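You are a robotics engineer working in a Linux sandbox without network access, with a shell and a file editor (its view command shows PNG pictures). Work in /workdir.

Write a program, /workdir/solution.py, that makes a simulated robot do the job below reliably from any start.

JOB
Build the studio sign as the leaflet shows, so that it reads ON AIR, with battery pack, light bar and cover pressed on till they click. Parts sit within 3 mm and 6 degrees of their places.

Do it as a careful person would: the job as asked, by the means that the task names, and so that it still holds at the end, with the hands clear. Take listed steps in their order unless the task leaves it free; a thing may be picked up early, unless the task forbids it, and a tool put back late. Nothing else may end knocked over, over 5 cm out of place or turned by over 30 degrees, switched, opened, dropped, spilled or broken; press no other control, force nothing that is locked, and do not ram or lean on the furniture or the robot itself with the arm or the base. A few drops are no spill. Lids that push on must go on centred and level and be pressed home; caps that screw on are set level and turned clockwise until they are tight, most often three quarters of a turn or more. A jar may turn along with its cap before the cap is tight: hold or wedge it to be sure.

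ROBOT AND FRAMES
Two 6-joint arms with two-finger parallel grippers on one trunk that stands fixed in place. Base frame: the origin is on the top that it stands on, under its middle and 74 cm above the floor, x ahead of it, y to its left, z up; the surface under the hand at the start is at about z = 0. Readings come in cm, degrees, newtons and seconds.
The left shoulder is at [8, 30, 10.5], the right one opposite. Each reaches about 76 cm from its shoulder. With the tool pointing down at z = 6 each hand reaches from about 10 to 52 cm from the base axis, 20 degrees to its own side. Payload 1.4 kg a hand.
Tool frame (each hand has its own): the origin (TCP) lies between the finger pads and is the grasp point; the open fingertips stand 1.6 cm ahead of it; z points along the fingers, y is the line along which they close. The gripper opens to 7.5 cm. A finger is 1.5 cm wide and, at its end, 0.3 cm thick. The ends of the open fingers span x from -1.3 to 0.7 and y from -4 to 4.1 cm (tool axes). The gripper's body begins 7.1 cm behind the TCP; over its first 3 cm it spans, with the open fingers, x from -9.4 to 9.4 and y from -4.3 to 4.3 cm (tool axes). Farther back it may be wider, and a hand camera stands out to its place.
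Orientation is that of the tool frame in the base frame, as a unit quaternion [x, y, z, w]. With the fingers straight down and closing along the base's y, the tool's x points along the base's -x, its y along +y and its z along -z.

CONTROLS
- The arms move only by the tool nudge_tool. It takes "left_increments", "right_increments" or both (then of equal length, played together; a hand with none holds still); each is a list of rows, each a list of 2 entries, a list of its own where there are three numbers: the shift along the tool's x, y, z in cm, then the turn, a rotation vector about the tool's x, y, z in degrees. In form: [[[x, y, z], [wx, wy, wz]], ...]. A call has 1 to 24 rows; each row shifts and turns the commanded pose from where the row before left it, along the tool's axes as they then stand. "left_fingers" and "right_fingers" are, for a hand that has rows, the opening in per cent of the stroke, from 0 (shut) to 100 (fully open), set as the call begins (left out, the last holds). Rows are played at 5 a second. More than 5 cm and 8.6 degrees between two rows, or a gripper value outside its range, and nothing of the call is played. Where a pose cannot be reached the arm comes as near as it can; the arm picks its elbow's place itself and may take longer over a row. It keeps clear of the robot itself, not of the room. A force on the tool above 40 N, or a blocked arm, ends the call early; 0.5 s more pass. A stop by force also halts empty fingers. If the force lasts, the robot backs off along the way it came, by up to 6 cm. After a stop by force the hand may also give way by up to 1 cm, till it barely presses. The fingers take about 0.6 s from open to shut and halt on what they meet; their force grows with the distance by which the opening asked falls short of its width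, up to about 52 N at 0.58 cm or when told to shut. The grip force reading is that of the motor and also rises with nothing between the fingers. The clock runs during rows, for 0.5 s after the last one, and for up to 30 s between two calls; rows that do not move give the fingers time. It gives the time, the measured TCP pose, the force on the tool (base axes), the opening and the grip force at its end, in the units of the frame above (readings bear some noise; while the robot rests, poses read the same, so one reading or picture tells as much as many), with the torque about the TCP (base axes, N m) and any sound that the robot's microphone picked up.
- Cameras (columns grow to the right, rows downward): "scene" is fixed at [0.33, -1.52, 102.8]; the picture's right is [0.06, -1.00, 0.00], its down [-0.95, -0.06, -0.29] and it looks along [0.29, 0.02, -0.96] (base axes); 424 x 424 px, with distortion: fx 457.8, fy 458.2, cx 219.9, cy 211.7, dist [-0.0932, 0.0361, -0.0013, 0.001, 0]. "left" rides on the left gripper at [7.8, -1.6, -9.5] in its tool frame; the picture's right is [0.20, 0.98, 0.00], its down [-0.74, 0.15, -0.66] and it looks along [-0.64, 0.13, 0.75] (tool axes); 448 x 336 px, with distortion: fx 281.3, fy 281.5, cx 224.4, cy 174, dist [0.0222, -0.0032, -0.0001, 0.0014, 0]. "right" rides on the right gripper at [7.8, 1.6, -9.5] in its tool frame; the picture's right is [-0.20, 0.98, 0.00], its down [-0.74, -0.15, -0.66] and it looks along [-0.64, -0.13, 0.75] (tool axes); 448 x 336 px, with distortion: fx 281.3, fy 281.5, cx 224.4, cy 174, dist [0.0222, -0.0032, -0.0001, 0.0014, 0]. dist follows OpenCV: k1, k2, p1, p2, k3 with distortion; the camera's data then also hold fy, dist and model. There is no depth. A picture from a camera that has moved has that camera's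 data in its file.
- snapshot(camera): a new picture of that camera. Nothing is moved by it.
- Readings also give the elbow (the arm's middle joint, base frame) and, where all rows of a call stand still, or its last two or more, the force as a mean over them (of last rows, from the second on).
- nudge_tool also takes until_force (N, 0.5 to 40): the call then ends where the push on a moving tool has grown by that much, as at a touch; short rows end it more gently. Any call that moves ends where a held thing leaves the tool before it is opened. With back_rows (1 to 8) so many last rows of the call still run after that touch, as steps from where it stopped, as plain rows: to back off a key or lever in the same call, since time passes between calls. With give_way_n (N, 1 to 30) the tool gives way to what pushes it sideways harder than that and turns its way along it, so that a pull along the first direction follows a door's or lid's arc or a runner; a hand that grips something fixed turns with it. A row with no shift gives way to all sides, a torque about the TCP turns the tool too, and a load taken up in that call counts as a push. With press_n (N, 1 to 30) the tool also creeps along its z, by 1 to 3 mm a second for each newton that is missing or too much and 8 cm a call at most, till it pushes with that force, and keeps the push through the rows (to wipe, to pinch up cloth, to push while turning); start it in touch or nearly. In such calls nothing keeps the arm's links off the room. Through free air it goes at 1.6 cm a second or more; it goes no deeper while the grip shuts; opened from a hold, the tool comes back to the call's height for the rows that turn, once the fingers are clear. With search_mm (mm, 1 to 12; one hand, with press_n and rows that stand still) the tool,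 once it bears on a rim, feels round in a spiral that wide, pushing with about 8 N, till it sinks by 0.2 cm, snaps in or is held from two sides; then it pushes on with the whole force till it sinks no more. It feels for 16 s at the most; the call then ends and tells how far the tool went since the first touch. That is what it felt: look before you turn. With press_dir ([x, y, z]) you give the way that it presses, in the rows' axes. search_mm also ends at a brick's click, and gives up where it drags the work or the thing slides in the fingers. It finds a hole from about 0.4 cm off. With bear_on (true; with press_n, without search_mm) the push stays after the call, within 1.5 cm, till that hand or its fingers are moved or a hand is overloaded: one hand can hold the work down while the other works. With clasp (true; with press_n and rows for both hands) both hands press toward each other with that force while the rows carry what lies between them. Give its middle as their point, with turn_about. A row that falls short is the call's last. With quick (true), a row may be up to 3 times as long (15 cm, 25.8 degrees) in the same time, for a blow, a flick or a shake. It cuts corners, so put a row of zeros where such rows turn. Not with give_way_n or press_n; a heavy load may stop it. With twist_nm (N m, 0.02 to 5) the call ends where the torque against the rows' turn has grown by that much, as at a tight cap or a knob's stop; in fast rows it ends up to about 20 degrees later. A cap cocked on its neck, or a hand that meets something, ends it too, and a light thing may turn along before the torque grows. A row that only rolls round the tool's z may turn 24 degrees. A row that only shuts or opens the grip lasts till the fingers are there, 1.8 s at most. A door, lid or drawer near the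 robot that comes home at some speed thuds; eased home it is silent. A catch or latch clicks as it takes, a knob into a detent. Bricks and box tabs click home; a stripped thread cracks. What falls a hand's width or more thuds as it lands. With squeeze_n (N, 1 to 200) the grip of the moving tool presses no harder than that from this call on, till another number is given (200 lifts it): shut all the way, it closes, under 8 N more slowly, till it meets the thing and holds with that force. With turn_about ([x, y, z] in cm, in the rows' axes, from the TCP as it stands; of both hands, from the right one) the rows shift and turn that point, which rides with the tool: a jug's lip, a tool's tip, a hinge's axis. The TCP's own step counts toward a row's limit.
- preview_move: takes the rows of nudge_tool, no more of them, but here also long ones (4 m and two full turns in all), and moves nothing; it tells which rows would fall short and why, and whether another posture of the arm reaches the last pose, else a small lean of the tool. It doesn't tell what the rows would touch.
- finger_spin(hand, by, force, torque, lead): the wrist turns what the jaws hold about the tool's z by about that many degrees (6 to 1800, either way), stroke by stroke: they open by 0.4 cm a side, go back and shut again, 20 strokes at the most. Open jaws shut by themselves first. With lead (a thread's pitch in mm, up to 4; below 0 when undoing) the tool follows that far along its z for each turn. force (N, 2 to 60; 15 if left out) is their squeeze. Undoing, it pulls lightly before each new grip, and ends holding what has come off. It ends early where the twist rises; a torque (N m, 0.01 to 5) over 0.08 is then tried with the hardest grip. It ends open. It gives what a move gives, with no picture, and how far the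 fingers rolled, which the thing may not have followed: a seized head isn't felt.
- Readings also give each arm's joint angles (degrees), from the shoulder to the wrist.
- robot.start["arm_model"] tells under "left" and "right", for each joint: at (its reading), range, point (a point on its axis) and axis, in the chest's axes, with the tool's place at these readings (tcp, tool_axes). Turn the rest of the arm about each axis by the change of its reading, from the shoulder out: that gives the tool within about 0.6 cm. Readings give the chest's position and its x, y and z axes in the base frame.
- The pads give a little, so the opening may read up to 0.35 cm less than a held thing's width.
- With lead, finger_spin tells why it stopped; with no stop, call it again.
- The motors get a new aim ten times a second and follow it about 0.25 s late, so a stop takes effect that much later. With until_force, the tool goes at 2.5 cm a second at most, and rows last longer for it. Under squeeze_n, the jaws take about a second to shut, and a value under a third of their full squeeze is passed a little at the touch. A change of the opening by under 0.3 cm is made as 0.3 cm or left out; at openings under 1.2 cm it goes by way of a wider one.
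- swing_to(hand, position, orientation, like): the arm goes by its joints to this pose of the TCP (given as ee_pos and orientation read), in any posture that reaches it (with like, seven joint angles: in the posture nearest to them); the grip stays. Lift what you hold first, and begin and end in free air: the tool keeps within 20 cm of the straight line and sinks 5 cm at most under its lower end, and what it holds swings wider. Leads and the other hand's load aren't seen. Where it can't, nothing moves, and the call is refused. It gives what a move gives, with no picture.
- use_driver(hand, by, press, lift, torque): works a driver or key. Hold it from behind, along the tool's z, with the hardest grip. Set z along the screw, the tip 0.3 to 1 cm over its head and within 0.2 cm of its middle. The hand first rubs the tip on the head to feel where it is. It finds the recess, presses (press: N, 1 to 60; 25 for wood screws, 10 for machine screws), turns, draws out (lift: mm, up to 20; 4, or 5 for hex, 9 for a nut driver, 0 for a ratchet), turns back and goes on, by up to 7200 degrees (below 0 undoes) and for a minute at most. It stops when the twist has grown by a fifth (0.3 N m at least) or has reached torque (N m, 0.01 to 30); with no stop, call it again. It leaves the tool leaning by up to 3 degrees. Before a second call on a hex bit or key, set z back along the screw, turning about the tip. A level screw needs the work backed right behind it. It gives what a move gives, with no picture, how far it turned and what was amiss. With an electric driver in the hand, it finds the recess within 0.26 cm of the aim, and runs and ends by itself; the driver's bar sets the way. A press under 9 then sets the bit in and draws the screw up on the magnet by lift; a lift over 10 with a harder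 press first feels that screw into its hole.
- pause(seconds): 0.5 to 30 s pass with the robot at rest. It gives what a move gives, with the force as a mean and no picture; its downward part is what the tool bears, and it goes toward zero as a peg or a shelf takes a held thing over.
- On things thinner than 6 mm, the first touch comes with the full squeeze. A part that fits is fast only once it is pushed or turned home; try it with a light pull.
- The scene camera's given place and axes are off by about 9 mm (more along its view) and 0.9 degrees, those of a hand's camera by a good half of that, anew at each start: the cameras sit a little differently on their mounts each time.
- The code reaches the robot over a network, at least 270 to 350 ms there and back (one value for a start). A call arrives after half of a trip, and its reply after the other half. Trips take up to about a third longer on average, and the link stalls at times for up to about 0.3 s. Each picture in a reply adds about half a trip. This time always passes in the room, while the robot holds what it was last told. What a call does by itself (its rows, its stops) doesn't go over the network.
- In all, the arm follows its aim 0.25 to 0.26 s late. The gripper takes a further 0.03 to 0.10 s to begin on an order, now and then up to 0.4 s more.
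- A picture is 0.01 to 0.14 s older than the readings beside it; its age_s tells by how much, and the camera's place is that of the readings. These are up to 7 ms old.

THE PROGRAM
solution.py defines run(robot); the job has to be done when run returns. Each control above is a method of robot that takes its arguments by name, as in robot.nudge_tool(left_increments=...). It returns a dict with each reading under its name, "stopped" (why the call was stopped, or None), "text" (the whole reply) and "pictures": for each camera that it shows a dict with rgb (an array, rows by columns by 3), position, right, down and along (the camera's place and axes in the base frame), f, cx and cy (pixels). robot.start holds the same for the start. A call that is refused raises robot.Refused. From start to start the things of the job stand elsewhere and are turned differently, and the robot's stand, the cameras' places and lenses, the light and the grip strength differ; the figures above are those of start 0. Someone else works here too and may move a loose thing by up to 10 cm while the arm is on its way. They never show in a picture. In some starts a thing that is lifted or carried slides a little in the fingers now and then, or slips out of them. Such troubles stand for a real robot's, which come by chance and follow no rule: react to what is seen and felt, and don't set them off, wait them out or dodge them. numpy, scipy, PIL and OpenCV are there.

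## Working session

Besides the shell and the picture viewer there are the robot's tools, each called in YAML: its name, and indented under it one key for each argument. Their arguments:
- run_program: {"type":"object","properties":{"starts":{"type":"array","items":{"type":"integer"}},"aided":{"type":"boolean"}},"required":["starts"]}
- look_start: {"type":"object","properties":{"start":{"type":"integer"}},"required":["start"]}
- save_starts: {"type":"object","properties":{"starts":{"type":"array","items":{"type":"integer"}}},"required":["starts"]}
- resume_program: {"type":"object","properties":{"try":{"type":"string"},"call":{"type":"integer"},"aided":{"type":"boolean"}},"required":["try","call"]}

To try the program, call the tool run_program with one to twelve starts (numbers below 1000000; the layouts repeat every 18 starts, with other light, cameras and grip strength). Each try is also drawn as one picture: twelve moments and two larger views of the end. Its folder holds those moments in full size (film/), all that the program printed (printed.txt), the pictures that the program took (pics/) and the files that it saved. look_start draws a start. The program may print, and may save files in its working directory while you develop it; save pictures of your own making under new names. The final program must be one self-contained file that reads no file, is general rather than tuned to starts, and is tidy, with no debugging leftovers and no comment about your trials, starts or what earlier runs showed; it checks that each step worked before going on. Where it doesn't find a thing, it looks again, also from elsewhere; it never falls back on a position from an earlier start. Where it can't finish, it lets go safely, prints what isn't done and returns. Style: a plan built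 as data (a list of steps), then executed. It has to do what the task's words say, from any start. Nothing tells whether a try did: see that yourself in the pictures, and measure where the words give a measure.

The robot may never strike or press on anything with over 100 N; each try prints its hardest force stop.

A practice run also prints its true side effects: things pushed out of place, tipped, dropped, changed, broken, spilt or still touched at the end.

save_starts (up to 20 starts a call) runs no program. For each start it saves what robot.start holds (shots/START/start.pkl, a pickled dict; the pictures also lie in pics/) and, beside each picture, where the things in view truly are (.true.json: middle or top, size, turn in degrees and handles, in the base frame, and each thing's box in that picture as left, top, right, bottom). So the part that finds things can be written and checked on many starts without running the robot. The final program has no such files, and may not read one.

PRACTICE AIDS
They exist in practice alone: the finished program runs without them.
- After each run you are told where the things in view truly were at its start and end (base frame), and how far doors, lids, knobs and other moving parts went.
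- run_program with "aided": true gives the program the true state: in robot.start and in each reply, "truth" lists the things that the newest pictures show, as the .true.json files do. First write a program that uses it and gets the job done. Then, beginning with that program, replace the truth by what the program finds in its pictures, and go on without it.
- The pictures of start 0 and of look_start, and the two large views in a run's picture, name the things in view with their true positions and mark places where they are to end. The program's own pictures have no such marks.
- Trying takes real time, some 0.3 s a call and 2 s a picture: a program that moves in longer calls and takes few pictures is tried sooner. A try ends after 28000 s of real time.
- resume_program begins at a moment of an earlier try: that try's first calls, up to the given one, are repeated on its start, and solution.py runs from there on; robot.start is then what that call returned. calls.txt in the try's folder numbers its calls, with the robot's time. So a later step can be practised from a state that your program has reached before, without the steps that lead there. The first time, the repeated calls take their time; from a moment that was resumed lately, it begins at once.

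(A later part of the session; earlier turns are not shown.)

```bash
cd /workdir; cat src/a_kin.py src/b_shapes.py
```

```text
import math

import cv2
import numpy as np
from scipy import ndimage
from scipy.spatial.transform import Rotation

# ---------------------------------------------------------------- geometry (cm, degrees)

X, Y, Z = np.eye(3)


def unit(v):
    v = np.asarray(v, float)
    return v / np.linalg.norm(v)


def rot(axis, degrees):
    return cv2.Rodrigues(unit(axis) * math.radians(degrees))[0]


def rotvec(R):
    """Rotation vector of a matrix, in degrees."""
    return np.degrees(Rotation.from_matrix(R).as_rotvec())


def from_rotvec(w):
    return cv2.Rodrigues(np.radians(np.asarray(w, float)))[0]


def pose(R=None, p=(0, 0, 0)):
    T = np.eye(4)
    if R is not None:
        T[:3, :3] = R
    T[:3, 3] = p
    return T


def shift(x, y=None, z=None):
    return pose(None, x if y is None else (x, y, z))


def inv(T):
    return pose(T[:3, :3].T, -T[:3, :3].T @ T[:3, 3])


def apply(T, points):
    return np.asarray(points, float) @ T[:3, :3].T + T[:3, 3]


def turn_at(R, point):
    return pose(R, point - R @ point)


def twist(step, pivot):
    """The motion (base frame) that shifts by step[:3] and turns by step[3:] about pivot."""
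    return shift(step[:3]) @ turn_at(from_rotvec(step[3:]), np.asarray(pivot, float))


def untwist(motion, pivot):
    return np.append(apply(motion, pivot) - pivot, rotvec(motion[:3, :3]))


def gap(A, B):
    """Distance and angle between two poses."""
    c = (np.trace(A[:3, :3].T @ B[:3, :3]) - 1) / 2
    return np.linalg.norm(A[:3, 3] - B[:3, 3]), math.degrees(math.acos(min(1, max(-1, c))))


def blend(A, B, s):
    return pose(A[:3, :3] @ from_rotvec(s * rotvec(A[:3, :3].T @ B[:3, :3])), A[:3, 3] + s * (B[:3, 3] - A[:3, 3]))


def lattice(*axes):
    return np.stack(np.meshgrid(*axes, indexing="ij"), -1).reshape(-1, len(axes))


def tool_axes(along, closing):
    """Tool orientation from the direction of the fingers and the line along which they close."""
    z = unit(along)
    y = unit(closing - z * np.dot(closing, z))
    return np.column_stack([np.cross(y, z), y, z])


# ---------------------------------------------------------------- arm kinematics

DOWN = np.diag([-1.0, 1.0, -1.0])
SIDE = {"left": 1, "right": -1}
FOOT_X, FOOT_Y, SHOULDER_OUT, SHOULDER_Z = 6.0, 30.0, 2.0, 10.5
UPPER_ARM, FOREARM, FOREARM_BEND = 26.4, math.hypot(24.5, 6.0), math.atan2(6.0, 24.5)
WRIST_LINK, WRIST_TO_TCP = 7.4, np.array([4.4, 0.0, 16.63])
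JOINT_LOW = np.array([-100, -55, 32, -80, 12, -118.0])
JOINT_HIGH = np.array([125, 100, 150, 88, 168, 118.0])


def spins(axis, radians):
    """Rotation matrices about one of the axes 0, 1, 2."""
    R = np.zeros(np.shape(radians) + (3, 3))
    i, j = (axis + 1) % 3, (axis + 2) % 3
    R[..., axis, axis] = 1
    R[..., i, i] = R[..., j, j] = np.cos(radians)
    R[..., j, i] = np.sin(radians)
    R[..., i, j] = -R[..., j, i]
    return R


def forward(side, q):
    """TCP poses for rows of six joint angles, and the chain: shoulder, elbow, wrist pitch, wrist, wrist motor."""
    s = SIDE[side]
    q = np.radians(np.moveaxis(np.asarray(q, float), -1, 0))
    Rz = spins(2, -s * q[0])
    shoulder = np.array([FOOT_X, s * FOOT_Y, SHOULDER_Z]) + SHOULDER_OUT * Rz[..., 0]
    elbow = shoulder + UPPER_ARM * (Rz @ spins(1, q[1]))[..., 2]
    pitch = elbow + FOREARM * (Rz @ spins(1, q[1] + q[2] - np.pi / 2 - FOREARM_BEND))[..., 0]
    Rp = Rz @ spins(1, q[1] + q[2] + q[3] - np.pi)
    wrist = pitch - WRIST_LINK * Rp[..., 2]
    T = np.zeros(q[0].shape + (4, 4))
    T[..., :3, :3] = Rp @ spins(0, s * (q[4] - np.pi / 2)) @ spins(2, s * q[5]) @ DOWN
    T[..., :3, 3] = wrist + T[..., :3, :3] @ WRIST_TO_TCP
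    T[..., 3, 3] = 1
    return T, np.stack([shoulder, elbow, pitch, wrist, wrist + 5 * Rp[..., 0]], -2)


def inverse(side, T):
    """Elbow-up joint angles for TCP poses; NaN where the arm is too short."""
    s = SIDE[side]
    R = T[..., :3, :3]
    w = T[..., :3, 3] - R @ WRIST_TO_TCP - (FOOT_X, s * FOOT_Y, SHOULDER_Z)
    heading = np.arctan2(w[..., 1], w[..., 0])
    M = spins(2, -heading) @ R @ DOWN
    pitch = np.arctan2(M[..., 0, 2], M[..., 2, 2])
    r = np.hypot(w[..., 0], w[..., 1]) + WRIST_LINK * np.sin(pitch) - SHOULDER_OUT
    h = w[..., 2] + WRIST_LINK * np.cos(pitch)
    cosine = (r * r + h * h - UPPER_ARM ** 2 - FOREARM ** 2) / (2 * UPPER_ARM * FOREARM)
    bend = np.arccos(np.where(np.abs(cosine) < 1, cosine, np.nan))
    lift = np.arctan2(r, h) - np.arctan2(FOREARM * np.sin(bend), UPPER_ARM + FOREARM * cosine)
    elbow = bend + FOREARM_BEND
    return np.degrees(np.stack([-s * heading, lift, elbow, pitch + np.pi - lift - elbow,
                                np.pi / 2 - s * np.arcsin(np.clip(M[..., 1, 2], -1, 1)),
                                s * np.arctan2(M[..., 1, 0], M[..., 1, 1])], -1))


def leeway(q):
    """Degrees left to the nearest limit of the postures that are used; negative beyond."""
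    return np.nan_to_num(np.minimum(q - JOINT_LOW, JOINT_HIGH - q).min(-1), nan=-99)


def joint_jacobian(side, q):
    """Shift and turn of the TCP for one degree of each joint."""
    T = forward(side, np.vstack([q, q + 0.01 * np.eye(6)]))[0]
    return np.column_stack([untwist(A @ inv(T[0]), T[0, :3, 3]) for A in T[1:]]) / 0.01


# ---------------------------------------------------------------- solid models

def rect(x0, x1, y0, y1):
    return [(x0, y0), (x1, y0), (x1, y1), (x0, y1)]


def centred(x, y, wide, deep):
    return rect(x - wide / 2, x + wide / 2, y - deep / 2, y + deep / 2)


def oval(x, y, rx, ry, start=0, stop=360, n=16):
    angles = np.radians(np.linspace(start, stop, n, endpoint=abs(stop - start) < 360))
    return list(zip(x + rx * np.cos(angles), y + ry * np.sin(angles)))


class Prism:
    """An outline (first ring) with holes (further rings), drawn out along its own z."""

    def __init__(self, rings, z0, z1, frame=None, rims=(0, 1), uprights=True):
        self.z = (z0, z1)
        self.frame = np.eye(4) if frame is None else frame
        self.rims, self.uprights = rims, uprights
        self.rings = []
        for i, ring in enumerate(rings):
            ring = np.array(ring, float)
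            anticlockwise = cv2.contourArea(ring.astype(np.float32), True) > 0
            self.rings.append(ring if anticlockwise == (i == 0) else ring[::-1])
        self.a = np.vstack(self.rings)
        self.e = np.vstack([np.roll(r, -1, 0) - r for r in self.rings])
        self.low = np.append(self.a.min(0), z0)
        self.high = np.append(self.a.max(0), z1)

    def edges(self):
        """Every edge as start, end and the normals of the two faces that meet there."""
        found = []
        for ring in self.rings:
            after = np.roll(ring, -1, 0)
            normals = [unit((b[1] - a[1], a[0] - b[0], 0)) for a, b in zip(ring, after)]
            for i, (a, b) in enumerate(zip(ring, after)):
                found += [((*a, self.z[k]), (*b, self.z[k]), normals[i], Z * (2 * k - 1)) for k in self.rims]
                if self.uprights:
                    found.append(((*a, self.z[0]), (*a, self.z[1]), normals[i], normals[i - 1]))
        found = np.array(found, float).reshape(-1, 4, 3) @ self.frame[:3, :3].T
        found[:, :2] += self.frame[:3, 3]
        return found

    def cuts(self, starts, ends):
        """Which of the segments (body frame) pass through the solid."""
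        back = inv(self.frame)
        p = apply(back, starts)
        d = apply(back, ends) - p
        d = np.where(np.abs(d) < 1e-9, 1e-9, d)
        ta, tb = (self.low - p) / d, (self.high - p) / d
        t0 = np.maximum(np.minimum(ta, tb).max(1), 0)
        t1 = np.minimum(np.maximum(ta, tb).min(1), 1)
        hit = t0 < t1
        if hit.any():
            p, d, t0, t1 = p[hit, :2, None], d[hit, :2, None], t0[hit, None], t1[hit, None]
            wx, wy = self.a[:, 0] - p[:, 0], self.a[:, 1] - p[:, 1]
            det = d[:, 0] * self.e[:, 1] - d[:, 1] * self.e[:, 0] + 1e-15
            t = (wx * self.e[:, 1] - wy * self.e[:, 0]) / det
            s = (wx * d[:, 1] - wy * d[:, 0]) / det
            crossed = (s >= 0) & (s < 1)
            inside = (crossed & (t < t0 + 1e-6)).sum(1) % 2 == 1
            hit[hit] = inside | (crossed & (t >= t0 + 1e-6) & (t < t1 - 1e-6)).any(1)
        return hit


def block(x0, x1, y0, y1, z0, z1, **options):
    return Prism([rect(x0, x1, y0, y1)], z0, z1, **options)


class Shape:
    """A rigid thing made of prisms, with points sampled along its edges."""

    def __init__(self, prisms, step, marks=(), counts=None):
        self.prisms = prisms
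        edges = np.vstack([p.edges() for p in list(prisms) + list(marks)])
        span = edges[:, 1] - edges[:, 0]
        length = np.linalg.norm(span, axis=1)
        self.counts = np.maximum(1, np.round(length / step)).astype(int) if counts is None else counts
        which = np.repeat(np.arange(len(edges)), self.counts)
        along = np.concatenate([(np.arange(n) + 0.5) / n for n in self.counts])
        self.points = edges[which, 0] + along[:, None] * span[which]
        self.tangents = (span / length[:, None])[which]
        self.face_a, self.face_b = edges[which, 2], edges[which, 3]
        self.sharp = (self.face_a * self.face_b).sum(1) < 0.8
        self.edge = which
        self.low, self.high = edges[:, :2].min((0, 1)), edges[:, :2].max((0, 1))
        self.corners = np.array([(x, y, z) for x in (self.low[0], self.high[0])
                                 for y in (self.low[1], self.high[1]) for z in (self.low[2], self.high[2])])

    def cuts(self, starts, ends):
        hit = np.zeros(len(starts), bool)
        for prism in self.prisms:
            hit |= prism.cuts(starts, ends)
        return hit

    def hides(self, T, points, eye):
        """Which of the points (base frame) this shape, standing at T, hides from the eye."""
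        back = inv(T)
        points, eye = apply(back, points), apply(back, eye)
        ray = eye - points
        starts = points + 0.06 * ray / np.linalg.norm(ray, axis=1, keepdims=True)
        return self.cuts(starts, np.broadcast_to(eye, starts.shape))
```

```bash
cd /workdir; cat src/d_view.py src/e_hand.py src/f_space.py
```

```text
# ---------------------------------------------------------------- pictures

HEADINGS = 12


class View:
    """An undistorted picture with the pose of its camera (x right, y down, z along)."""

    def __init__(self, picture):
        self.f = float(picture["f"])
        self.centre = np.array([picture["cx"], picture["cy"]], float)
        lens = np.array([[self.f, 0, picture["cx"]], [0, picture.get("fy", self.f), picture["cy"]], [0, 0, 1]])
        ideal = np.array([[self.f, 0, picture["cx"]], [0, self.f, picture["cy"]], [0, 0, 1]])
        rgb = np.asarray(picture["rgb"], np.float32)
        self.size = rgb.shape[1::-1]
        maps = cv2.initUndistortRectifyMap(lens, np.array(picture.get("dist", [0] * 5), float), None, ideal,
                                           self.size, cv2.CV_32FC1)
        self.rgb = cv2.GaussianBlur(cv2.remap(rgb, *maps, cv2.INTER_CUBIC, borderMode=cv2.BORDER_REPLICATE), (0, 0), 0.6)
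        self.rgb = np.maximum(self.rgb, 0)
        tone = 25 * np.log(self.rgb + 40)
        grey = tone.mean(2, keepdims=True)
        self.tone = grey + 2 * cv2.GaussianBlur(tone - grey, (0, 0), 0.5)
        self.frame = (maps[0] > 2) & (maps[0] < self.size[0] - 3) & (maps[1] > 2) & (maps[1] < self.size[1] - 3)
        self.frame[[0, 1, -2, -1]] = False
        self.frame[:, [0, 1, -2, -1]] = False
        self.free = self.frame
        u, _, v = np.linalg.svd(np.column_stack([picture["right"], picture["down"], picture["along"]]))
        self.T = pose(u @ v, picture["position"])
        self.ridge_maps = {}

    def project(self, points):
        local = (np.asarray(points, float) - self.T[:3, 3]) @ self.T[:3, :3]
        depth = local[..., 2:]
        return np.where(depth > 1, self.centre + self.f * local[..., :2] / np.maximum(depth, 1), -1e4)

    def rays(self, pixels):
        flat = (np.asarray(pixels, float) - self.centre) / self.f
        return np.concatenate([flat, np.ones_like(flat[..., :1])], -1) @ self.T[:3, :3].T

    def at_height(self, pixels, z):
        rays = self.rays(pixels)
        return self.T[:3, 3] + rays * ((z - self.T[2, 3]) / np.minimum(rays[..., 2:], -1e-3))

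    def lookup(self, image, pixels):
        """Nearest pixels of an image; its border stands for all that lies outside."""
        u = np.clip(np.rint(pixels[..., 0]), 0, self.size[0] - 1).astype(np.intp)
        v = np.clip(np.rint(pixels[..., 1]), 0, self.size[1] - 1).astype(np.intp)
        return image[v, u]

    def sees(self, points):
        return self.lookup(self.free, self.project(points))

    def ridges(self, spread):
        """For each of HEADINGS normals, how near every pixel lies to an edge with that normal (0 to 1)."""
        if spread not in self.ridge_maps:
            gx = cv2.Sobel(self.tone, cv2.CV_32F, 1, 0, scale=1 / 8)
            gy = cv2.Sobel(self.tone, cv2.CV_32F, 0, 1, scale=1 / 8)
            xx, xy, yy = [cv2.GaussianBlur((a * b).sum(2), (0, 0), 0.6) for a, b in ((gx, gx), (gx, gy), (gy, gy))]
            strength = np.sqrt(np.hypot(xx - yy, 2 * xy))
            angle = 0.5 * np.arctan2(2 * xy, xx - yy)
            u, v = np.meshgrid(*[np.arange(n, dtype=np.float32) for n in self.size])
            crest = self.free & (strength > 0.7)
            for s in (-1, 1):
                crest &= strength >= cv2.remap(strength, u + s * np.cos(angle), v + s * np.sin(angle), cv2.INTER_LINEAR)
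            weight = crest * np.minimum(1, strength / 2.5)
            maps = []
            for k in range(HEADINGS):
                off = np.abs((angle - k * np.pi / HEADINGS + np.pi / 2) % np.pi - np.pi / 2)
                layer = (weight * np.clip(1.8 - off / 0.25, 0, 1)).astype(np.float32)
                maps.append(np.minimum(1, cv2.GaussianBlur(layer, (0, 0), spread) * 2.5 * spread))
            self.ridge_maps[spread] = np.array(maps)
        return self.ridge_maps[spread]

    def steps(self, pixels, normals, reach):
        """Offset along each normal to the likeliest colour step within reach, and that step's strength."""
        offsets = np.arange(-reach - 1.5, reach + 1.51, 0.5)
        line = pixels[:, None] + offsets[:, None] * normals[:, None]
        sideways = (normals[:, ::-1] * (1, -1))[:, None]
        profile = sum(cv2.remap(self.tone, (line + k * sideways).astype(np.float32), None, cv2.INTER_LINEAR,
                                borderMode=cv2.BORDER_REPLICATE) for k in (-1, 0, 1)) / 3
        slope = np.linalg.norm(profile[:, 4:] + profile[:, 3:-1] - profile[:, 1:-3] - profile[:, :-4], axis=2) / 3
        before, middle, after = slope[:, :-2], slope[:, 1:-1], slope[:, 2:]
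        offsets = offsets[3:-3]
        crest = (middle >= before) & (middle > after) & (middle > 0.55) & self.lookup(self.free, line[:, 3:-3])
        merit = crest * middle / (middle + 2) * np.exp(-0.5 * (offsets / (0.6 * reach)) ** 2)
        best = (np.arange(len(pixels)), merit.argmax(1))
        fine = 0.25 * (before[best] - after[best]) / np.minimum(before[best] - 2 * middle[best] + after[best], -1e-6)
        return offsets[best[1]] + np.clip(fine, -0.3, 0.3), middle[best] * crest[best]


def visible_edges(view, shape, T, others=()):
    """Indices of the shape's edge samples that the view shows; others are (shape, pose) pairs that may hide them."""
    eye = view.T[:3, 3]
    ray = apply(inv(T), eye) - shape.points
    ray /= np.linalg.norm(ray, axis=1, keepdims=True)
    a, b = (ray * shape.face_a).sum(1), (ray * shape.face_b).sum(1)
    keep = np.where(shape.sharp, np.maximum(a, b) > 0.02, a * b <= 0) & (np.abs((ray * shape.tangents).sum(1)) < 0.97)
    points = apply(T, shape.points)
    index = np.flatnonzero(keep & view.sees(points))
    for other, place in [(shape, T), *others]:
        if len(index):
            index = index[~other.hides(place, points[index], eye)]
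    return index


def outline(view, points, tangents):
    """Pixels of edge points and the edges' normals in the picture."""
    pixels = view.project(points)
    along = view.project(points + 0.02 * tangents) - pixels
    along /= np.linalg.norm(along, axis=-1, keepdims=True) + 1e-12
    return pixels, along[..., ::-1] * (1, -1)


def pixel_jacobian(view, points, normals, pivot):
    """How far edge points move along their normals (pixels) for a shift (cm) and a turn (degrees) about pivot."""
    local = (points - view.T[:3, 3]) @ view.T[:3, :3]
    slope = np.column_stack([normals, -(normals * local[:, :2]).sum(1) / local[:, 2]]) * (view.f / local[:, 2:])
    slope = slope @ view.T[:3, :3].T
    return np.hstack([slope, np.radians(np.cross(points - pivot, slope))])


def edge_evidence(view, points, tangents, reach, pivot):
    """Normal equations for moving the edges onto the picture's steps, and which samples lie on one already."""
    if len(points) == 0:
        return np.zeros((6, 6)), np.zeros(6), np.zeros(0)
    pixels, normals = outline(view, points, tangents)
    miss, strength = view.steps(pixels, normals, reach)
    trust = np.minimum(1, strength / 2.5)
    weight = trust / (1 + (miss / (0.3 * reach)) ** 2) ** 2
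    J = pixel_jacobian(view, points, normals, pivot)
    return J.T @ (J * weight[:, None]), J.T @ (weight * miss), trust * np.exp(-0.5 * (miss / 0.8) ** 2)


# ---------------------------------------------------------------- the gripper as its own camera sees it

STROKE = 7.5
FINGER = {"tip out": (0.53, 0.26, 1.67), "tip in": (0.48, 0.0, 1.62), "tip far": (-0.78, -0.03, 1.5),
          "knee": (0.54, 0.75, -1.09), "flank": (0.545, 1.62, -3.17), "shoulder": (0.54, 2.1, -4.29),
          "root in": (0.66, 0.35, -6.05), "root far": (-7.49, 0.37, -6.05),
          "heel": (0.54, 2.5, -5.3), "root out": (0.66, 2.65, -6.2)}
FINGER_HULLS = (("tip out", "tip in", "tip far", "knee", "root in", "root far"),
                ("knee", "flank", "shoulder", "heel", "root out", "root in", "root far"))


def nominal_mount(side):
    s = SIDE[side]
    u, _, v = np.linalg.svd([[0.2029 * s, -0.7387, -0.6428], [0.9792, 0.153 * s, 0.1332 * s], [0, -0.6564, 0.7544]])
    return pose(u @ v, (7.79, -1.61 * s, -9.49))


def finger_point(name, sign, opening):
    x, y, z = FINGER[name]
    return np.array([x, sign * (y + opening / 2), z])


def finger_outline(mount, opening):
    """Points and tangents (tool frame) on the silhouette of both fingers."""
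    points, tangents = [], []
    for sign in (-1, 1):
        lines = [("tip out", "knee", 7, 1), ("knee", "flank", 7, 1), ("flank", "shoulder", 7, 1),
                 ("tip out", "tip in", 2, 1)]
        beyond = sign * mount[1, 3] - opening / 2
        if beyond < -0.6:
            lines += [("tip in", "tip far", 3, 1), ("tip far", "root far", 14, 0.62)]
        if beyond > 0.5:
            lines += [("tip in", "root in", 12, 0.82)]
        for a, b, n, share in lines:
            a, b = finger_point(a, sign, opening), finger_point(b, sign, opening)
            points += [a + (b - a) * share * (i + 1) / (n + 1) for i in range(n)]
            tangents += [unit(b - a)] * n
    return np.array(points), np.array(tangents)


def gripper_mask(view, mount, opening):
    """The pixels that the camera's own gripper covers."""
    mask = np.zeros(view.size[::-1], np.uint8)
    hulls = [[finger_point(name, sign, opening) for name in names] for sign in (-1, 1) for names in FINGER_HULLS]
    hulls += [[(x, y, z) for x in (front, -6) for y in span for z in (-6.05, -8.5)]
              for front, span in ((0.66, (opening / 2 - 3.6, opening / 2 + 2.6)), (-1.2, (-opening / 2 - 2.7, 4)))]
    for hull in hulls:
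        pixels = np.clip(view.project(apply(view.T @ inv(mount), hull)), -3000, 3000)
        cv2.fillConvexPoly(mask, cv2.convexHull(np.rint(pixels * 8).astype(np.int32)), 1, shift=3)
    return cv2.dilate(mask, cv2.getStructuringElement(cv2.MORPH_ELLIPSE, (7, 7))) > 0


def ridge_score(view, points, tangents, motions, spread):
    """Mean edge response of the points for each of many candidate poses (n, 4, 4) of them."""
    middle = motions[len(motions) // 2]
    _, normals = outline(view, apply(middle, points), tangents @ middle[:3, :3].T)
    heading = np.rint(np.arctan2(normals[:, 1], normals[:, 0]) / np.pi * HEADINGS).astype(np.intp) % HEADINGS
    local = ((inv(view.T) @ motions)[:, :3] @ np.vstack([points.T, np.ones(len(points))])).astype(np.float32)
    scale = view.f / np.maximum(local[:, 2], 1)
    u = np.clip(local[:, 0] * scale + (view.centre[0] + 0.5), 0, view.size[0] - 1).astype(np.intp)
    v = np.clip(local[:, 1] * scale + (view.centre[1] + 0.5), 0, view.size[1] - 1).astype(np.intp)
    return view.ridges(spread)[heading, v, u].mean(1)


def fit_mount(side, shots):
    """The camera's true pose in the tool frame, from (view, opening) pairs that show the fingers, and its merit."""
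    nominal = nominal_mount(side)
    pivot = nominal[:3, 3]
    offsets = lattice(*[np.arange(-1.5, 1.51, 0.15)] * 3)
    motions = np.tile(np.eye(4), (len(offsets), 1, 1))
    motions[:, :3, 3] = -offsets
    score = -0.03 * (offsets ** 2).sum(1)
    for view, opening in shots:
        view.T = nominal
        score = score + ridge_score(view, *finger_outline(nominal, opening), motions, 2) / len(shots)
    mount = shift(offsets[score.argmax()]) @ nominal
    prior = np.diag(1 / np.array([0.5, 0.5, 0.5, 0.35, 0.35, 0.35]) ** 2) * 0.4
    for reach in (6, 6, 4, 3, 2, 2, 2):
        H, g, fits = prior.copy(), -prior @ untwist(mount @ inv(nominal), pivot), []
        for view, opening in shots:
            view.T = mount
            h, b, fit = edge_evidence(view, *finger_outline(mount, opening), reach, pivot)
            H, g = H + h, g - b
            fits.append(fit.mean())
        mount = twist(np.linalg.solve(H, g), pivot) @ mount
    return mount, float(np.mean(fits))


# ---------------------------------------------------------------- free space

def finger_balls():
    """Balls (x, y from the pad outward, z, radius) that fill one finger."""
    balls = []
    for z in (1.45, 1.0, 0.5, -0.1, -0.8, -1.6, -2.5, -3.6, -4.9):
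        inner = np.interp(z, (-6.05, 1.62), (0.36, 0))
        r = (np.interp(z, (-6.2, -4.29, -1.09, 1.67), (2.75, 2.1, 0.75, 0.26)) - inner) / 2
        near, far = 0.58 - r, np.interp(z, (-6.05, 1.5), (-7.9, -0.8)) + r
        balls += [(x, inner + r, z, r) for x in np.linspace(far, near, math.ceil((near - far) / (0.35 + r)) + 1)]
    return np.array(balls)


FINGER_BALLS = finger_balls()
BODY_BALLS = np.array([(x, y, -7.7, 1.9) for x in (-8, -5.5, -3, -0.5) for y in (-3.3, -1.1, 1.1, 3.3)]
                      + [(-4.4, 0, z, 3.9) for z in (-11, -14, -17)] + [(x, 0, -12, 1.7) for x in (0.5, 3, 5.5)])


def gripper_balls(mount, opening):
    outward = FINGER_BALLS + (0, opening / 2, 0, 0)
    camera = np.append(mount[:3, 3] - mount[:3, 2], 2.6)
    return np.vstack([outward, outward * (1, -1, 1, 1), BODY_BALLS, camera])


def link_balls(chain):
    """Balls along the upper arm, the forearm and the wrist, for chains as forward gives them."""
    shoulder, elbow, pitch, wrist, motor = np.moveaxis(chain, -2, 0)
    centres = [shoulder + s * (elbow - shoulder) for s in (0.25, 0.5, 0.75)]
    centres += [elbow + s * (pitch - elbow) for s in (0, 0.2, 0.4, 0.6, 0.8)] + [pitch, wrist, motor]
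    return np.stack(centres, -2), np.array([5, 5, 5, 6, 6, 5.5, 5, 5, 5, 4.5, 4.2])


def shell_balls(shape):
    """Small balls all over a shape's bounding box."""
    r = min(0.45, (shape.high - shape.low).min() / 2)
    axes = [np.linspace(a + r, b - r, math.ceil((b - a - 2 * r) / 1.1) + 1) for a, b in zip(shape.low, shape.high)]
    centres = lattice(*axes)
    return np.column_stack([centres, np.full(len(centres), r)])


def box(low, high, T=None):
    """An obstacle: its centre's pose and its half sizes."""
    low, high = np.array(low, float), np.array(high, float)
    return (np.eye(4) if T is None else T) @ shift((low + high) / 2), (high - low) / 2


def clearance(centres, radii, boxes, enough=4.0):
    """For each set of balls (n, k, 3), the least gap to the table and the boxes, up to enough."""
    n, k = centres.shape[:2]
    flat = centres.reshape(-1, 3).astype(np.float32)
    radii = np.tile(radii, n).astype(np.float32)
    bottom = flat[:, 2] - radii
    gaps = np.minimum(bottom, enough)
    slack = radii + enough
    for T, half in boxes:
        extent = np.abs(T[:3, :3]) @ half
        near = np.flatnonzero(bottom < T[2, 3] + extent[2] + enough)
        for axis in (1, 0):
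            near = near[np.abs(flat[near, axis] - T[axis, 3]) < extent[axis] + slack[near]]
        if len(near):
            beyond = np.abs((flat[near] - T[:3, 3]) @ T[:3, :3]) - half
            distance = np.linalg.norm(np.maximum(beyond, 0), axis=1) + np.minimum(beyond.max(1), 0)
            gaps[near] = np.minimum(gaps[near], distance - radii[near])
    return gaps.reshape(n, k).min(1)


JOINT_LEVER = np.array([0.7, 0.7, 0.6, 0.45, 0.35, 0.25])


def joint_line(a, b, step=1.0):
    """Postures from a to b, so close that nothing on the arm moves much more than step between them."""
    n = max(1, math.ceil(np.linalg.norm((b - a) * JOINT_LEVER) / step))
    return a + np.linspace(0, 1, n + 1)[1:, None] * (b - a)


def find_path(start, goal, is_free, rounds=250):
    """Corners of a free path in joint space (two trees grown toward each other), or None."""
    def passable(a, b):
        line = joint_line(a, b)
        return is_free(line[::-5]).all() and is_free(line).all()

    if passable(start, goal):
        return [start, goal]
    chance = np.random.default_rng(1)
    trees = [([start], [-1]), ([goal], [-1])]

    def grow(tree, aim):
        nodes, parents = tree
        nearest = int(np.linalg.norm((np.array(nodes) - aim) * JOINT_LEVER, axis=1).argmin())
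        line = joint_line(nodes[nearest], aim)
        free = is_free(line)
        reached = len(line) if free.all() else int(free.argmin()) - 1
        if reached <= 0:
            return False
        nodes.append(line[reached - 1])
        parents.append(nearest)
        return free.all()

    def branch(tree):
        nodes, parents = tree
        i, found = len(nodes) - 1, []
        while i >= 0:
            found.append(nodes[i])
            i = parents[i]
        return found

    for k in range(rounds):
        spread = min(1.0, 0.3 + k / 40)
        aim = start + chance.random() * (goal - start) + spread * (chance.normal(size=6) * (20, 15, 20, 20, 20, 30)
                                                                   - (0, 15, 25, 10, 0, 0))
        first, second = trees[k % 2], trees[1 - k % 2]
        grow(first, np.clip(aim, JOINT_LOW + 3, JOINT_HIGH - 3))
        if grow(second, first[0][-1]):
            path = branch(trees[0])[::-1] + branch(trees[1])[1:]
            short = [path[0]]
            i = 0
            while i < len(path) - 1:
                i = next((j for j in range(len(path) - 1, i + 1, -1) if passable(path[i], path[j])), i + 1)
                short.append(path[i])
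            return short
    return None
```

```bash
cd /workdir; cat dev/common.py dev/mont.py dev/crop.py dev/grid.py dev/sitefit.py dev/base0.py dev/e3.py
```

```text
import sys,time;sys.path.insert(0,'/workdir/dev')
from mont import *
import os
for f in sorted(os.listdir('/workdir/src')):
    if f[0] in os.environ.get('MODS','abcdefghijklmnopqrstuvwxyz'): exec(open(f'/workdir/src/{f}').read())
from scipy.optimize import least_squares
np.set_printoptions(precision=2,suppress=True,linewidth=200)
def overlay(v,items,s=2,box=None,col=(255,255,0),g=1.3):
    im=(255*np.clip(v.rgb/255,0,1)**(1/g)).astype(np.uint8);im[~v.free]//=2
    x0,y0,x1,y1=box or (0,0,*v.size)
    im=cv2.warpAffine(im,np.array([[s,0,-s*x0],[0,s,-s*y0]],float),(int((x1-x0)*s),int((y1-y0)*s)),flags=cv2.INTER_CUBIC)
    for k,(sh,T) in enumerate(items):
        i=visible_edges(v,sh,T,[o for j,o in enumerate(items) if j!=k])
        for p in v.project(apply(T,sh.points[i])): cv2.circle(im,tuple(np.rint((p-(x0,y0))*s*4).astype(int)),3 if s<3 else 5,col,-1,cv2.LINE_AA,2)
    return im
import sys,pickle,glob,cv2,numpy as np
def load(run,i):
    f=glob.glob(f'/workdir/runs/{run:03d}_*/snap{i:03d}_*.pkl')[0]
    return pickle.load(open(f,'rb'))
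def mont(ims,cols,out):
    H=max(i.shape[0] for i in ims);W=max(i.shape[1] for i in ims)
    rows=-(-len(ims)//cols);M=np.zeros((rows*H,cols*W,3),np.uint8)
    for k,im in enumerate(ims): M[k//cols*H:k//cols*H+im.shape[0],k%cols*W:k%cols*W+im.shape[1]]=im
    cv2.imwrite(out,M[:,:,::-1])
if __name__=='__main__':
    run=int(sys.argv[1]);sc=float(sys.argv[2]);cols=int(sys.argv[3]);ims=[]
    for i in sys.argv[4:]:
        im=list(load(run,int(i))['pictures'].values())[0]['rgb']
        im=cv2.resize(np.ascontiguousarray(im[::-1,::-1]),None,fx=sc,fy=sc,interpolation=cv2.INTER_CUBIC)
        cv2.putText(im,i,(5,20),0,.7,(255,255,0),2);ims.append(im)
    mont(ims,cols,'/workdir/v/m.png')
import sys;sys.path.insert(0,'/workdir/dev')
from mont import *
# usage: crop.py size cols run:idx:cx:cy:half ...   (coordinates in the 180-degree turned picture)
S=int(sys.argv[1]);cols=int(sys.argv[2]);ims=[]
for a in sys.argv[3:]:
    v=a.split(':');run,i,cx,cy,h=map(int,v[:5]);g=float(v[5]) if len(v)>5 else 1
    im=np.ascontiguousarray(list(load(run,i)['pictures'].values())[0]['rgb'][::-1,::-1])
    s=S/(2*h)
    im=cv2.warpAffine(im,np.array([[s,0,S/2-s*cx],[0,s,S/2-s*cy]]),(S,S),flags=cv2.INTER_CUBIC)
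    im=(255*(im/255.)**(1/g)).astype(np.uint8)
    cv2.putText(im,a,(5,15),0,.5,(255,255,0),1);ims.append(im)
mont(ims,cols,'/workdir/v/m.png')
import sys;sys.path.insert(0,'/workdir/dev')
from mont import *
# raw (not turned) crops with pixel grid ticks: run:idx:x0:y0:x1:y1:scale[:gamma]
ims=[]
for a in sys.argv[2:]:
    v=a.split(':');run,i,x0,y0,x1,y1=map(int,v[:6]);s=float(v[6]);g=float(v[7]) if len(v)>7 else 1
    im=np.ascontiguousarray(list(load(run,i)['pictures'].values())[0]['rgb'])
    im=cv2.warpAffine(im,np.array([[s,0,-s*x0],[0,s,-s*y0]]),(int((x1-x0)*s),int((y1-y0)*s)),flags=cv2.INTER_CUBIC)
    im=(255*(im/255.)**(1/g)).astype(np.uint8)
    ims.append(im)
mont(ims,int(sys.argv[1]),'/workdir/v/m.png')
exec(open('/workdir/dev/common.py').read())
D=dict(top=3.0,floor=2.2,px=5.15,py=13.,lx=-3.8,lw=1.3,ll=3.4,l0=8.8,l1=5.0,l2=-1.1,l3=-4.85,l4=-8.7,bx=-.3,bw=1.45,bl=20.2,gx=-2.0,gw=.55,gl=23.,cx=2.95,cw=3.25,cl=2.7,
 postx=-2.0,postw=1.5,posty0=11.5,posty1=12.7,postz=10.7,raily=10.9,railz=10.4,pinr=.35,piny=12.1,pinz=11.6,plx=-6.35,ply=0,
 s0x=-8.5,s0y=22,s1x=-8.5,s1y=31,s2x=0,s2y=22,s3x=0,s3y=31,s4x=8.5,s4y=26.5,sw=2.3,sl=4.4,siw=1.4,sil=3.5,sh=1.4,boardx=14.5,boardy=35,boardz=.6)
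def build(d,c=(None,None)):
    g=type('D',(),d)
    holes=[centred(g.lx,y,g.lw,g.ll) for y in(g.l0,g.l1,g.l2,g.l3,g.l4)]+[centred(g.bx,0,g.bw,g.bl),centred(g.gx,0,g.gw,g.gl),centred(g.cx,0,g.cw,g.cl)]
    P=[Prism([centred(0,0,2*g.px,2*g.py)]+holes,g.floor,g.top),Prism([centred(0,0,2*g.px,2*g.py)],g.boardz,g.floor,rims=())]
    for s in(-1,1):
        a,b=g.postx-g.postw/2,g.postx+g.postw/2
        P.append(block(a,b,s*g.posty0,s*g.posty1,g.top,g.postz))
        P.append(block(a,g.gx-g.gw/2,s*g.raily,s*g.posty0,g.top,g.railz));P.append(block(g.gx+g.gw/2,b,s*g.raily,s*g.posty0,g.top,g.railz))
        P.append(Prism([oval(g.postx,s*g.piny,g.pinr,g.pinr,n=12)],g.postz,g.pinz,rims=(1,)))
    for p in P: p.frame=shift(g.plx,g.ply,0)
    B=[block(-g.boardx,g.boardx,-g.boardy,g.boardy,0,g.boardz)]
    for i in range(5):
        x,y=d[f's{i}x'],d[f's{i}y'];B.append(Prism([centred(x,y,g.sw,g.sl),centred(x,y,g.siw,g.sil)],g.boardz,g.sh))
    return Shape(P+B,.5,counts=c[0])
S0=shift(35.5,-4,0)
mounts={h:fit_mount(h,[(View(load(4,8*k+i)['pictures'][h]),g) for i,g in[(0,7.5),(4,2.3)]]) for k,h in enumerate(SIDE)}
for h in SIDE: print(untwist(mounts[h][0]@inv(nominal_mount(h)),nominal_mount(h)[:3,3]),mounts[h][1])
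mounts={h:m[0] for h,m in mounts.items()}
site=build(D);views=[]
extra=[(Shape([block(-11.35,11.35,-.2,.2,.6,9.1)],1),shift(35.5,-22.3,0)),(Shape([block(-13,13,-2.7,2.7,1.4,2.3)],1),shift(35.5,-33.5,0))]
for i in [1,2,3,4,5,6,7,10,12,14,15,16,19,20,21]:
    (h,p),=load(3,i)['pictures'].items();v=View(p);v.h=h;v.i=i
    v.read=v.T@inv(nominal_mount(h));v.T=v.read@mounts[h];v.free=v.frame&~gripper_mask(v,mounts[h],7.5)
    idx=visible_edges(v,site,S0,extra);P=apply(S0,site.points[idx]);Tg=site.tangents[idx]
    G=lattice(np.arange(-6,6.1,.5),np.arange(-6,6.1,.5),np.arange(-6,6.1,1.5));piv=v.T[:3,3]-v.read[:3,2]*7
    Rs=Rotation.from_rotvec(np.radians(G)@v.T[:3,:3].T).as_matrix();Ms=np.tile(np.eye(4),(len(G),1,1));Ms[:,:3,:3]=Rs;Ms[:,:3,3]=piv-Rs@piv
    t=time.time();sc=ridge_score(v,P,Tg,Ms,2);T0=v.T;res=[]
    for k in range(5):
        j=sc.argmax();v.T=inv(Ms[j])@T0;s0=sc[j];sc[(np.abs(G-G[j])<=[1,1,3]).all(1)]=0
        prior=np.diag(1/np.array([.7,.7,.7,4,4,4])**2)
        for reach in(8,8,6,4,3,2,2):
            if reach!=2: idx=visible_edges(v,site,S0,extra)
            H,g,fit=edge_evidence(v,apply(S0,site.points[idx]),site.tangents[idx],reach,piv)
            v.T=twist(np.linalg.solve(H+prior,-g-prior@untwist(v.T@inv(T0),piv)),piv)@v.T
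        res.append((fit.mean(),s0,v.T))
    res.sort(key=lambda r:-r[0]);v.T=res[0][2];v.piv=piv
    print(i,h,len(idx),[round(r[0],2) for r in res],untwist(v.T@inv(T0),v.read[:3,3]),round(time.time()-t,2));views.append(v)
def bundle(build,D,views,fixed,reaches,S0,extra,sig=.3):
    D=dict(D);D0=dict(D);names=[n for n in D if n not in fixed]
    for reach in reaches:
        sh=build(D);dP=[(build({**D,n:D[n]+1e-3},(sh.counts,)).points-sh.points)/1e-3 for n in names];dP=np.array(dP)@S0[:3,:3].T
        n=len(names);A=np.zeros((n+6*len(views),)*2);b=np.zeros(len(A));allm=[]
        for k,v in enumerate(views):
            idx=visible_edges(v,sh,S0,extra);P=apply(S0,sh.points[idx]);px,nr=outline(v,P,sh.tangents[idx]@S0[:3,:3].T);miss,st=v.steps(px,nr,reach)
            w=np.minimum(1,st/2.5)/(1+(miss/(.3*reach))**2)**2;J6=pixel_jacobian(v,P,nr,v.T[:3,3])
            J=np.zeros((len(idx),len(A)));J[:,:n]=(dP[:,idx]*J6[:,:3]).sum(2).T;J[:,n+6*k:n+6*k+6]=-J6
            A+=J.T@(J*w[:,None]);b+=J.T@(w*miss);allm.append(np.abs(miss[st>1.5]))
        A[:n,:n]+=np.eye(n)/sig**2;b[:n]-=np.array([D[m]-D0[m] for m in names])/sig**2;A+=np.eye(len(A))*.5
        x=np.linalg.solve(A,b)
        for m,d in zip(names,x): D[m]+=d
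        for k,v in enumerate(views): v.T=twist(x[n+6*k:n+6*k+6],v.T[:3,3])@v.T
    sd=np.sqrt(np.diag(np.linalg.inv(A)))*.5
    print(np.median(np.concatenate(allm)),' '.join(f'{m}={D[m]:.3f}({s:.2f})' for m,s in zip(names,sd)));return D
D=bundle(build,D,views,['px','py','boardx','boardy','boardz'],[5,5,4,4,3,3,2,2,2],S0,extra)
site=build(D)
for v in views: print(v.i,v.h,untwist(v.T@inv(mounts[v.h])@inv(v.read),v.read[:3,3]))
mont([overlay(v,[(site,S0)]+extra) for v in views if v.i in(2,3,4,16,20,21)],2,'/workdir/v/m.png')
pickle.dump(D,open('/workdir/dev/site.pkl','wb'))
for h in SIDE:
    vs=[v for v in views if v.h==h];Q=[inverse(h,v.read,-3) for v in vs];L=[]
    for v in vs:
        idx=visible_edges(v,site,S0,extra);H,g,fit=edge_evidence(v,apply(S0,site.points[idx]),site.tangents[idx],2,v.read[:3,3])
        C=np.linalg.inv(H+np.eye(6)*.01)+np.diag([.03,.03,.03,.08,.08,.08])**2;L.append(np.linalg.cholesky(np.linalg.inv(C)).T)
    def model(x,q):
        T,ch=forward(h,q);b=ch[0];u=unit((ch[3]-b)*[1,1,0]);r=(ch-b)@u
        tau=np.array([0,(r[1]*2+r[2]*1.2+r[3]*.8)/60,((r[2]-r[1])*1.2+(r[3]-r[1])*.8)/40,(r[3]-r[2])/7,0,0])
        return forward(h,q+x[:6]+x[6:12]*tau)[0]
    for nm,sg in[('offsets',1e-3),('sag',1)]:
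        def res(x): return np.concatenate([l@untwist(v.T@inv(mounts[h])@inv(model(x,q)@twist(x[12:18],[0,0,0])),v.read[:3,3]) for v,q,l in zip(vs,Q,L)]+[x[:6]/3,x[6:12]/sg,x[12:]/[.1,.1,.1,.3,.3,.3]])
        s=least_squares(res,np.zeros(18));print(h,nm,s.x,s.cost)
    for v,q in zip(vs,Q):
        Tm=v.T@inv(mounts[h])@inv(twist(s.x[12:18],[0,0,0]))
        print(v.i,q,untwist(Tm@inv(model(s.x,q)),v.read[:3,3]),inverse(h,Tm,-9)-q)
import pickle,time
np.set_printoptions(precision=2,suppress=True,linewidth=200)
def read_pose(r,h): return pose(Rotation.from_quat(r[h+'_orientation']).as_matrix(),r[h+'_ee_pos'])
def read_q(r,h): return np.delete(r[h+'_joint angles'],2)
class B:
    def __init__(s,robot):
        s.robot=robot;s.r=robot.start;s.cmd={h:read_pose(s.r,h) for h in SIDE};s.n=0
    def rows(s,h,poses):
        out=[];A=s.cmd[h]
        for T in poses:
            d,a=gap(A,T);n=max(1,math.ceil(max(d/3.5,a/7)))
            P=A
            for i in range(1,n+1):
                N=blend(A,T,i/n);D=inv(P)@N
                out.append([D[:3,3].tolist(),rotvec(D[:3,:3]).tolist()]);P=N
            A=T
        s.cmd[h]=A
        return out
    def play(s,h,poses,fingers=None,**kw):
        rows=s.rows(h,poses)
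        for i in range(0,len(rows),24):
            a={h+'_increments':rows[i:i+24]}
            if fingers is not None: a[h+'_fingers']=fingers
            t=time.time()
            s.r=s.robot.nudge_tool(**a,**kw)
            if s.r['stopped']: print('STOP',s.r['stopped'])
        return s.r
    def goto(s,h,T,**kw):
        q0=inverse(h,s.cmd[h],-5);q1=inverse(h,T)
        if q1 is None: print('unreachable',T[:3,3]);return None
        A=s.cmd[h];ps=[];last=A
        for u in np.linspace(0,1,101)[1:]:
            N=forward(h,q0+(q1-q0)*u)[0];d,a=gap(last,N)
            if d>3 or a>6 or u==1: ps.append(N);last=N
        r=s.play(h,ps,**kw)
        M=read_pose(r,h)
        print(h,'t',r['t'],'cmd',T[:3,3],'err',M[:3,3]-T[:3,3],rotvec(M[:3,:3]@T[:3,:3].T),'q',read_q(r,h),'F',r[h+'_force'],list(r.get('pictures',{})))
        return r
    def snap(s,c,tag=''):
        r=s.robot.snapshot(camera=c)
        pickle.dump(r,open(f'snap{s.n:03d}_{c}.pkl','wb'));print('snap',s.n,c,tag);s.n+=1
        return r
CAM={'left':pose(np.array([[.2,.98,0],[-.74,.15,-.66],[-.64,.13,.75]]).T,[7.8,-1.6,-9.5]),'right':pose(np.array([[-.2,.98,0],[-.74,-.15,-.66],[-.64,-.13,.75]]).T,[7.8,1.6,-9.5])}
for h in CAM:
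    u,_,v=np.linalg.svd(CAM[h][:3,:3]);CAM[h][:3,:3]=u@v
def view(h,target,az,el,dist,roll=0):
    # camera looks at target along azimuth az, el below horizontal
    z=np.array([math.cos(math.radians(el))*math.cos(math.radians(az)),math.cos(math.radians(el))*math.sin(math.radians(az)),-math.sin(math.radians(el))])
    x=np.array([-math.sin(math.radians(az)),math.cos(math.radians(az)),0])
    R=np.column_stack([x,np.cross(z,x),z])@rot(Z,roll)
    return pose(R,np.array(target)-dist*z)@inv(CAM[h])
def best_view(h,target,az,el,dist,zmin=14):
    best=None
    for da in [0,-10,10,-20,20]:
      for de in [0,-5,-10,5,-15,-20]:
        for dd in [0,3,6]:
          for roll in range(-180,180,10):
            T=view(h,target,az+da,el+de,dist+dd,roll)
            q=inverse(h,T,5)
            if q is None or T[2,3]<zmin or T[2,2]>-0.5: continue
            pts=apply(T,[[9.4,4,-7],[9.4,-4,-7],[-9.4,4,-7],[-9.4,-4,-7],[0,4,1.6],[0,-4,1.6],[-9,0,-24]])
            if pts[:,2].min()<zmin-1.5 or (pts[:,0]-0.4*pts[:,2]).max()>49: continue
            c=abs(da)/10+abs(de)/5+dd/3+abs(roll)/90
            if best is None or c<best[0]: best=(c,T,(da,de,dd,roll))
    return best
import pickle,time
np.set_printoptions(precision=2,suppress=True,linewidth=200)
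def rp(r,h): return pose(Rotation.from_quat(r[h+'_orientation']).as_matrix(),r[h+'_ee_pos'])
def run(robot):
    h='right';Z6=[[0,0,0],[0,0,0]]
    def sw(T):
        t=time.time()
        try: r=robot.swing_to(hand=h,position=T[:3,3].tolist(),orientation=Rotation.from_matrix(T[:3,:3]).as_quat().tolist())
        except robot.Refused as e:
            print('refused',T[:3,3],e);r=robot.pause(seconds=.5);A=rp(r,h);D=[inv(blend(A,T,i/10))@blend(A,T,(i+1)/10) for i in range(10)]
            r=robot.nudge_tool(right_increments=[[d[:3,3].tolist(),rotvec(d[:3,:3]).tolist()] for d in D])
        print('swing',r['t'],round(time.time()-t,2),T[:3,3],rp(r,h)[:3,3]-T[:3,3],inverse(h,rp(r,h))-inverse(h,T),r[h+'_force']);return r
    def nd(tag,rows,**kw):
        t=time.time();r=robot.nudge_tool(right_increments=rows,**kw)
        print(tag,r['t'],round(time.time()-t,2),rp(r,h)[:3,3],r[h+'_force'],r['stopped'],[l for l in r['text'].split('\n') if not l.startswith(('left','right_','chest','t:','right joints'))]);return r
    sw(pose(rot(Y,-10)@DOWN,[38,-30,16]))
    for p in [(41,-10,15),(41,-10,15),(41,-10,15.3),(41,-10,14),(41,-9,14),(41,-10,14),(40,-10,14),(41,-10,14),(41,-10,6)]: sw(pose(DOWN,p))
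    for i in range(3): nd('zero',[Z6])
    nd('shut',[Z6],right_fingers=0)
    nd('touch',[[[0,0,.5],[0,0,0]]]*12,until_force=6)
    nd('zero',[Z6]);nd('zero',[Z6])
    nd('up',[[[0,0,-.5],[0,0,0]]]*2)
    nd('press',[Z6]*10,press_n=10)
    nd('zero',[Z6]);nd('up',[[[0,0,-.5],[0,0,0]]]*2)
    nd('press',[Z6]*10,press_n=25)
    nd('up',[[[0,0,-.5],[0,0,0]]]*2)
    nd('search',[Z6]*3,press_n=12,search_mm=3)
    nd('up',[[[0,0,-.5],[0,0,0]]]*2)
    nd('deep',[[[0,0,.25],[0,0,0]]]*8)
    nd('deep',[[[0,0,.25],[0,0,0]]]*2)
    nd('deep',[[[0,0,.25],[0,0,0]]]*2)
    nd('up',[[[0,0,-1],[0,0,0]]]*3)
    print(robot.preview_move(right_increments=[[[0,0,-1],[0,0,0]]])['text'])
    sw(pose(DOWN,[41,-10,6]))
    # is the plinth fixed? push its rear side gently
    sw(pose(DOWN,[38,-10,4.0]))
    nd('push',[[[.4,0,0],[0,0,0]]]*12,until_force=14)
    nd('back',[[[-1,0,0],[0,0,0]]]*3)
    sw(pose(DOWN,[41,-10,14]))
```

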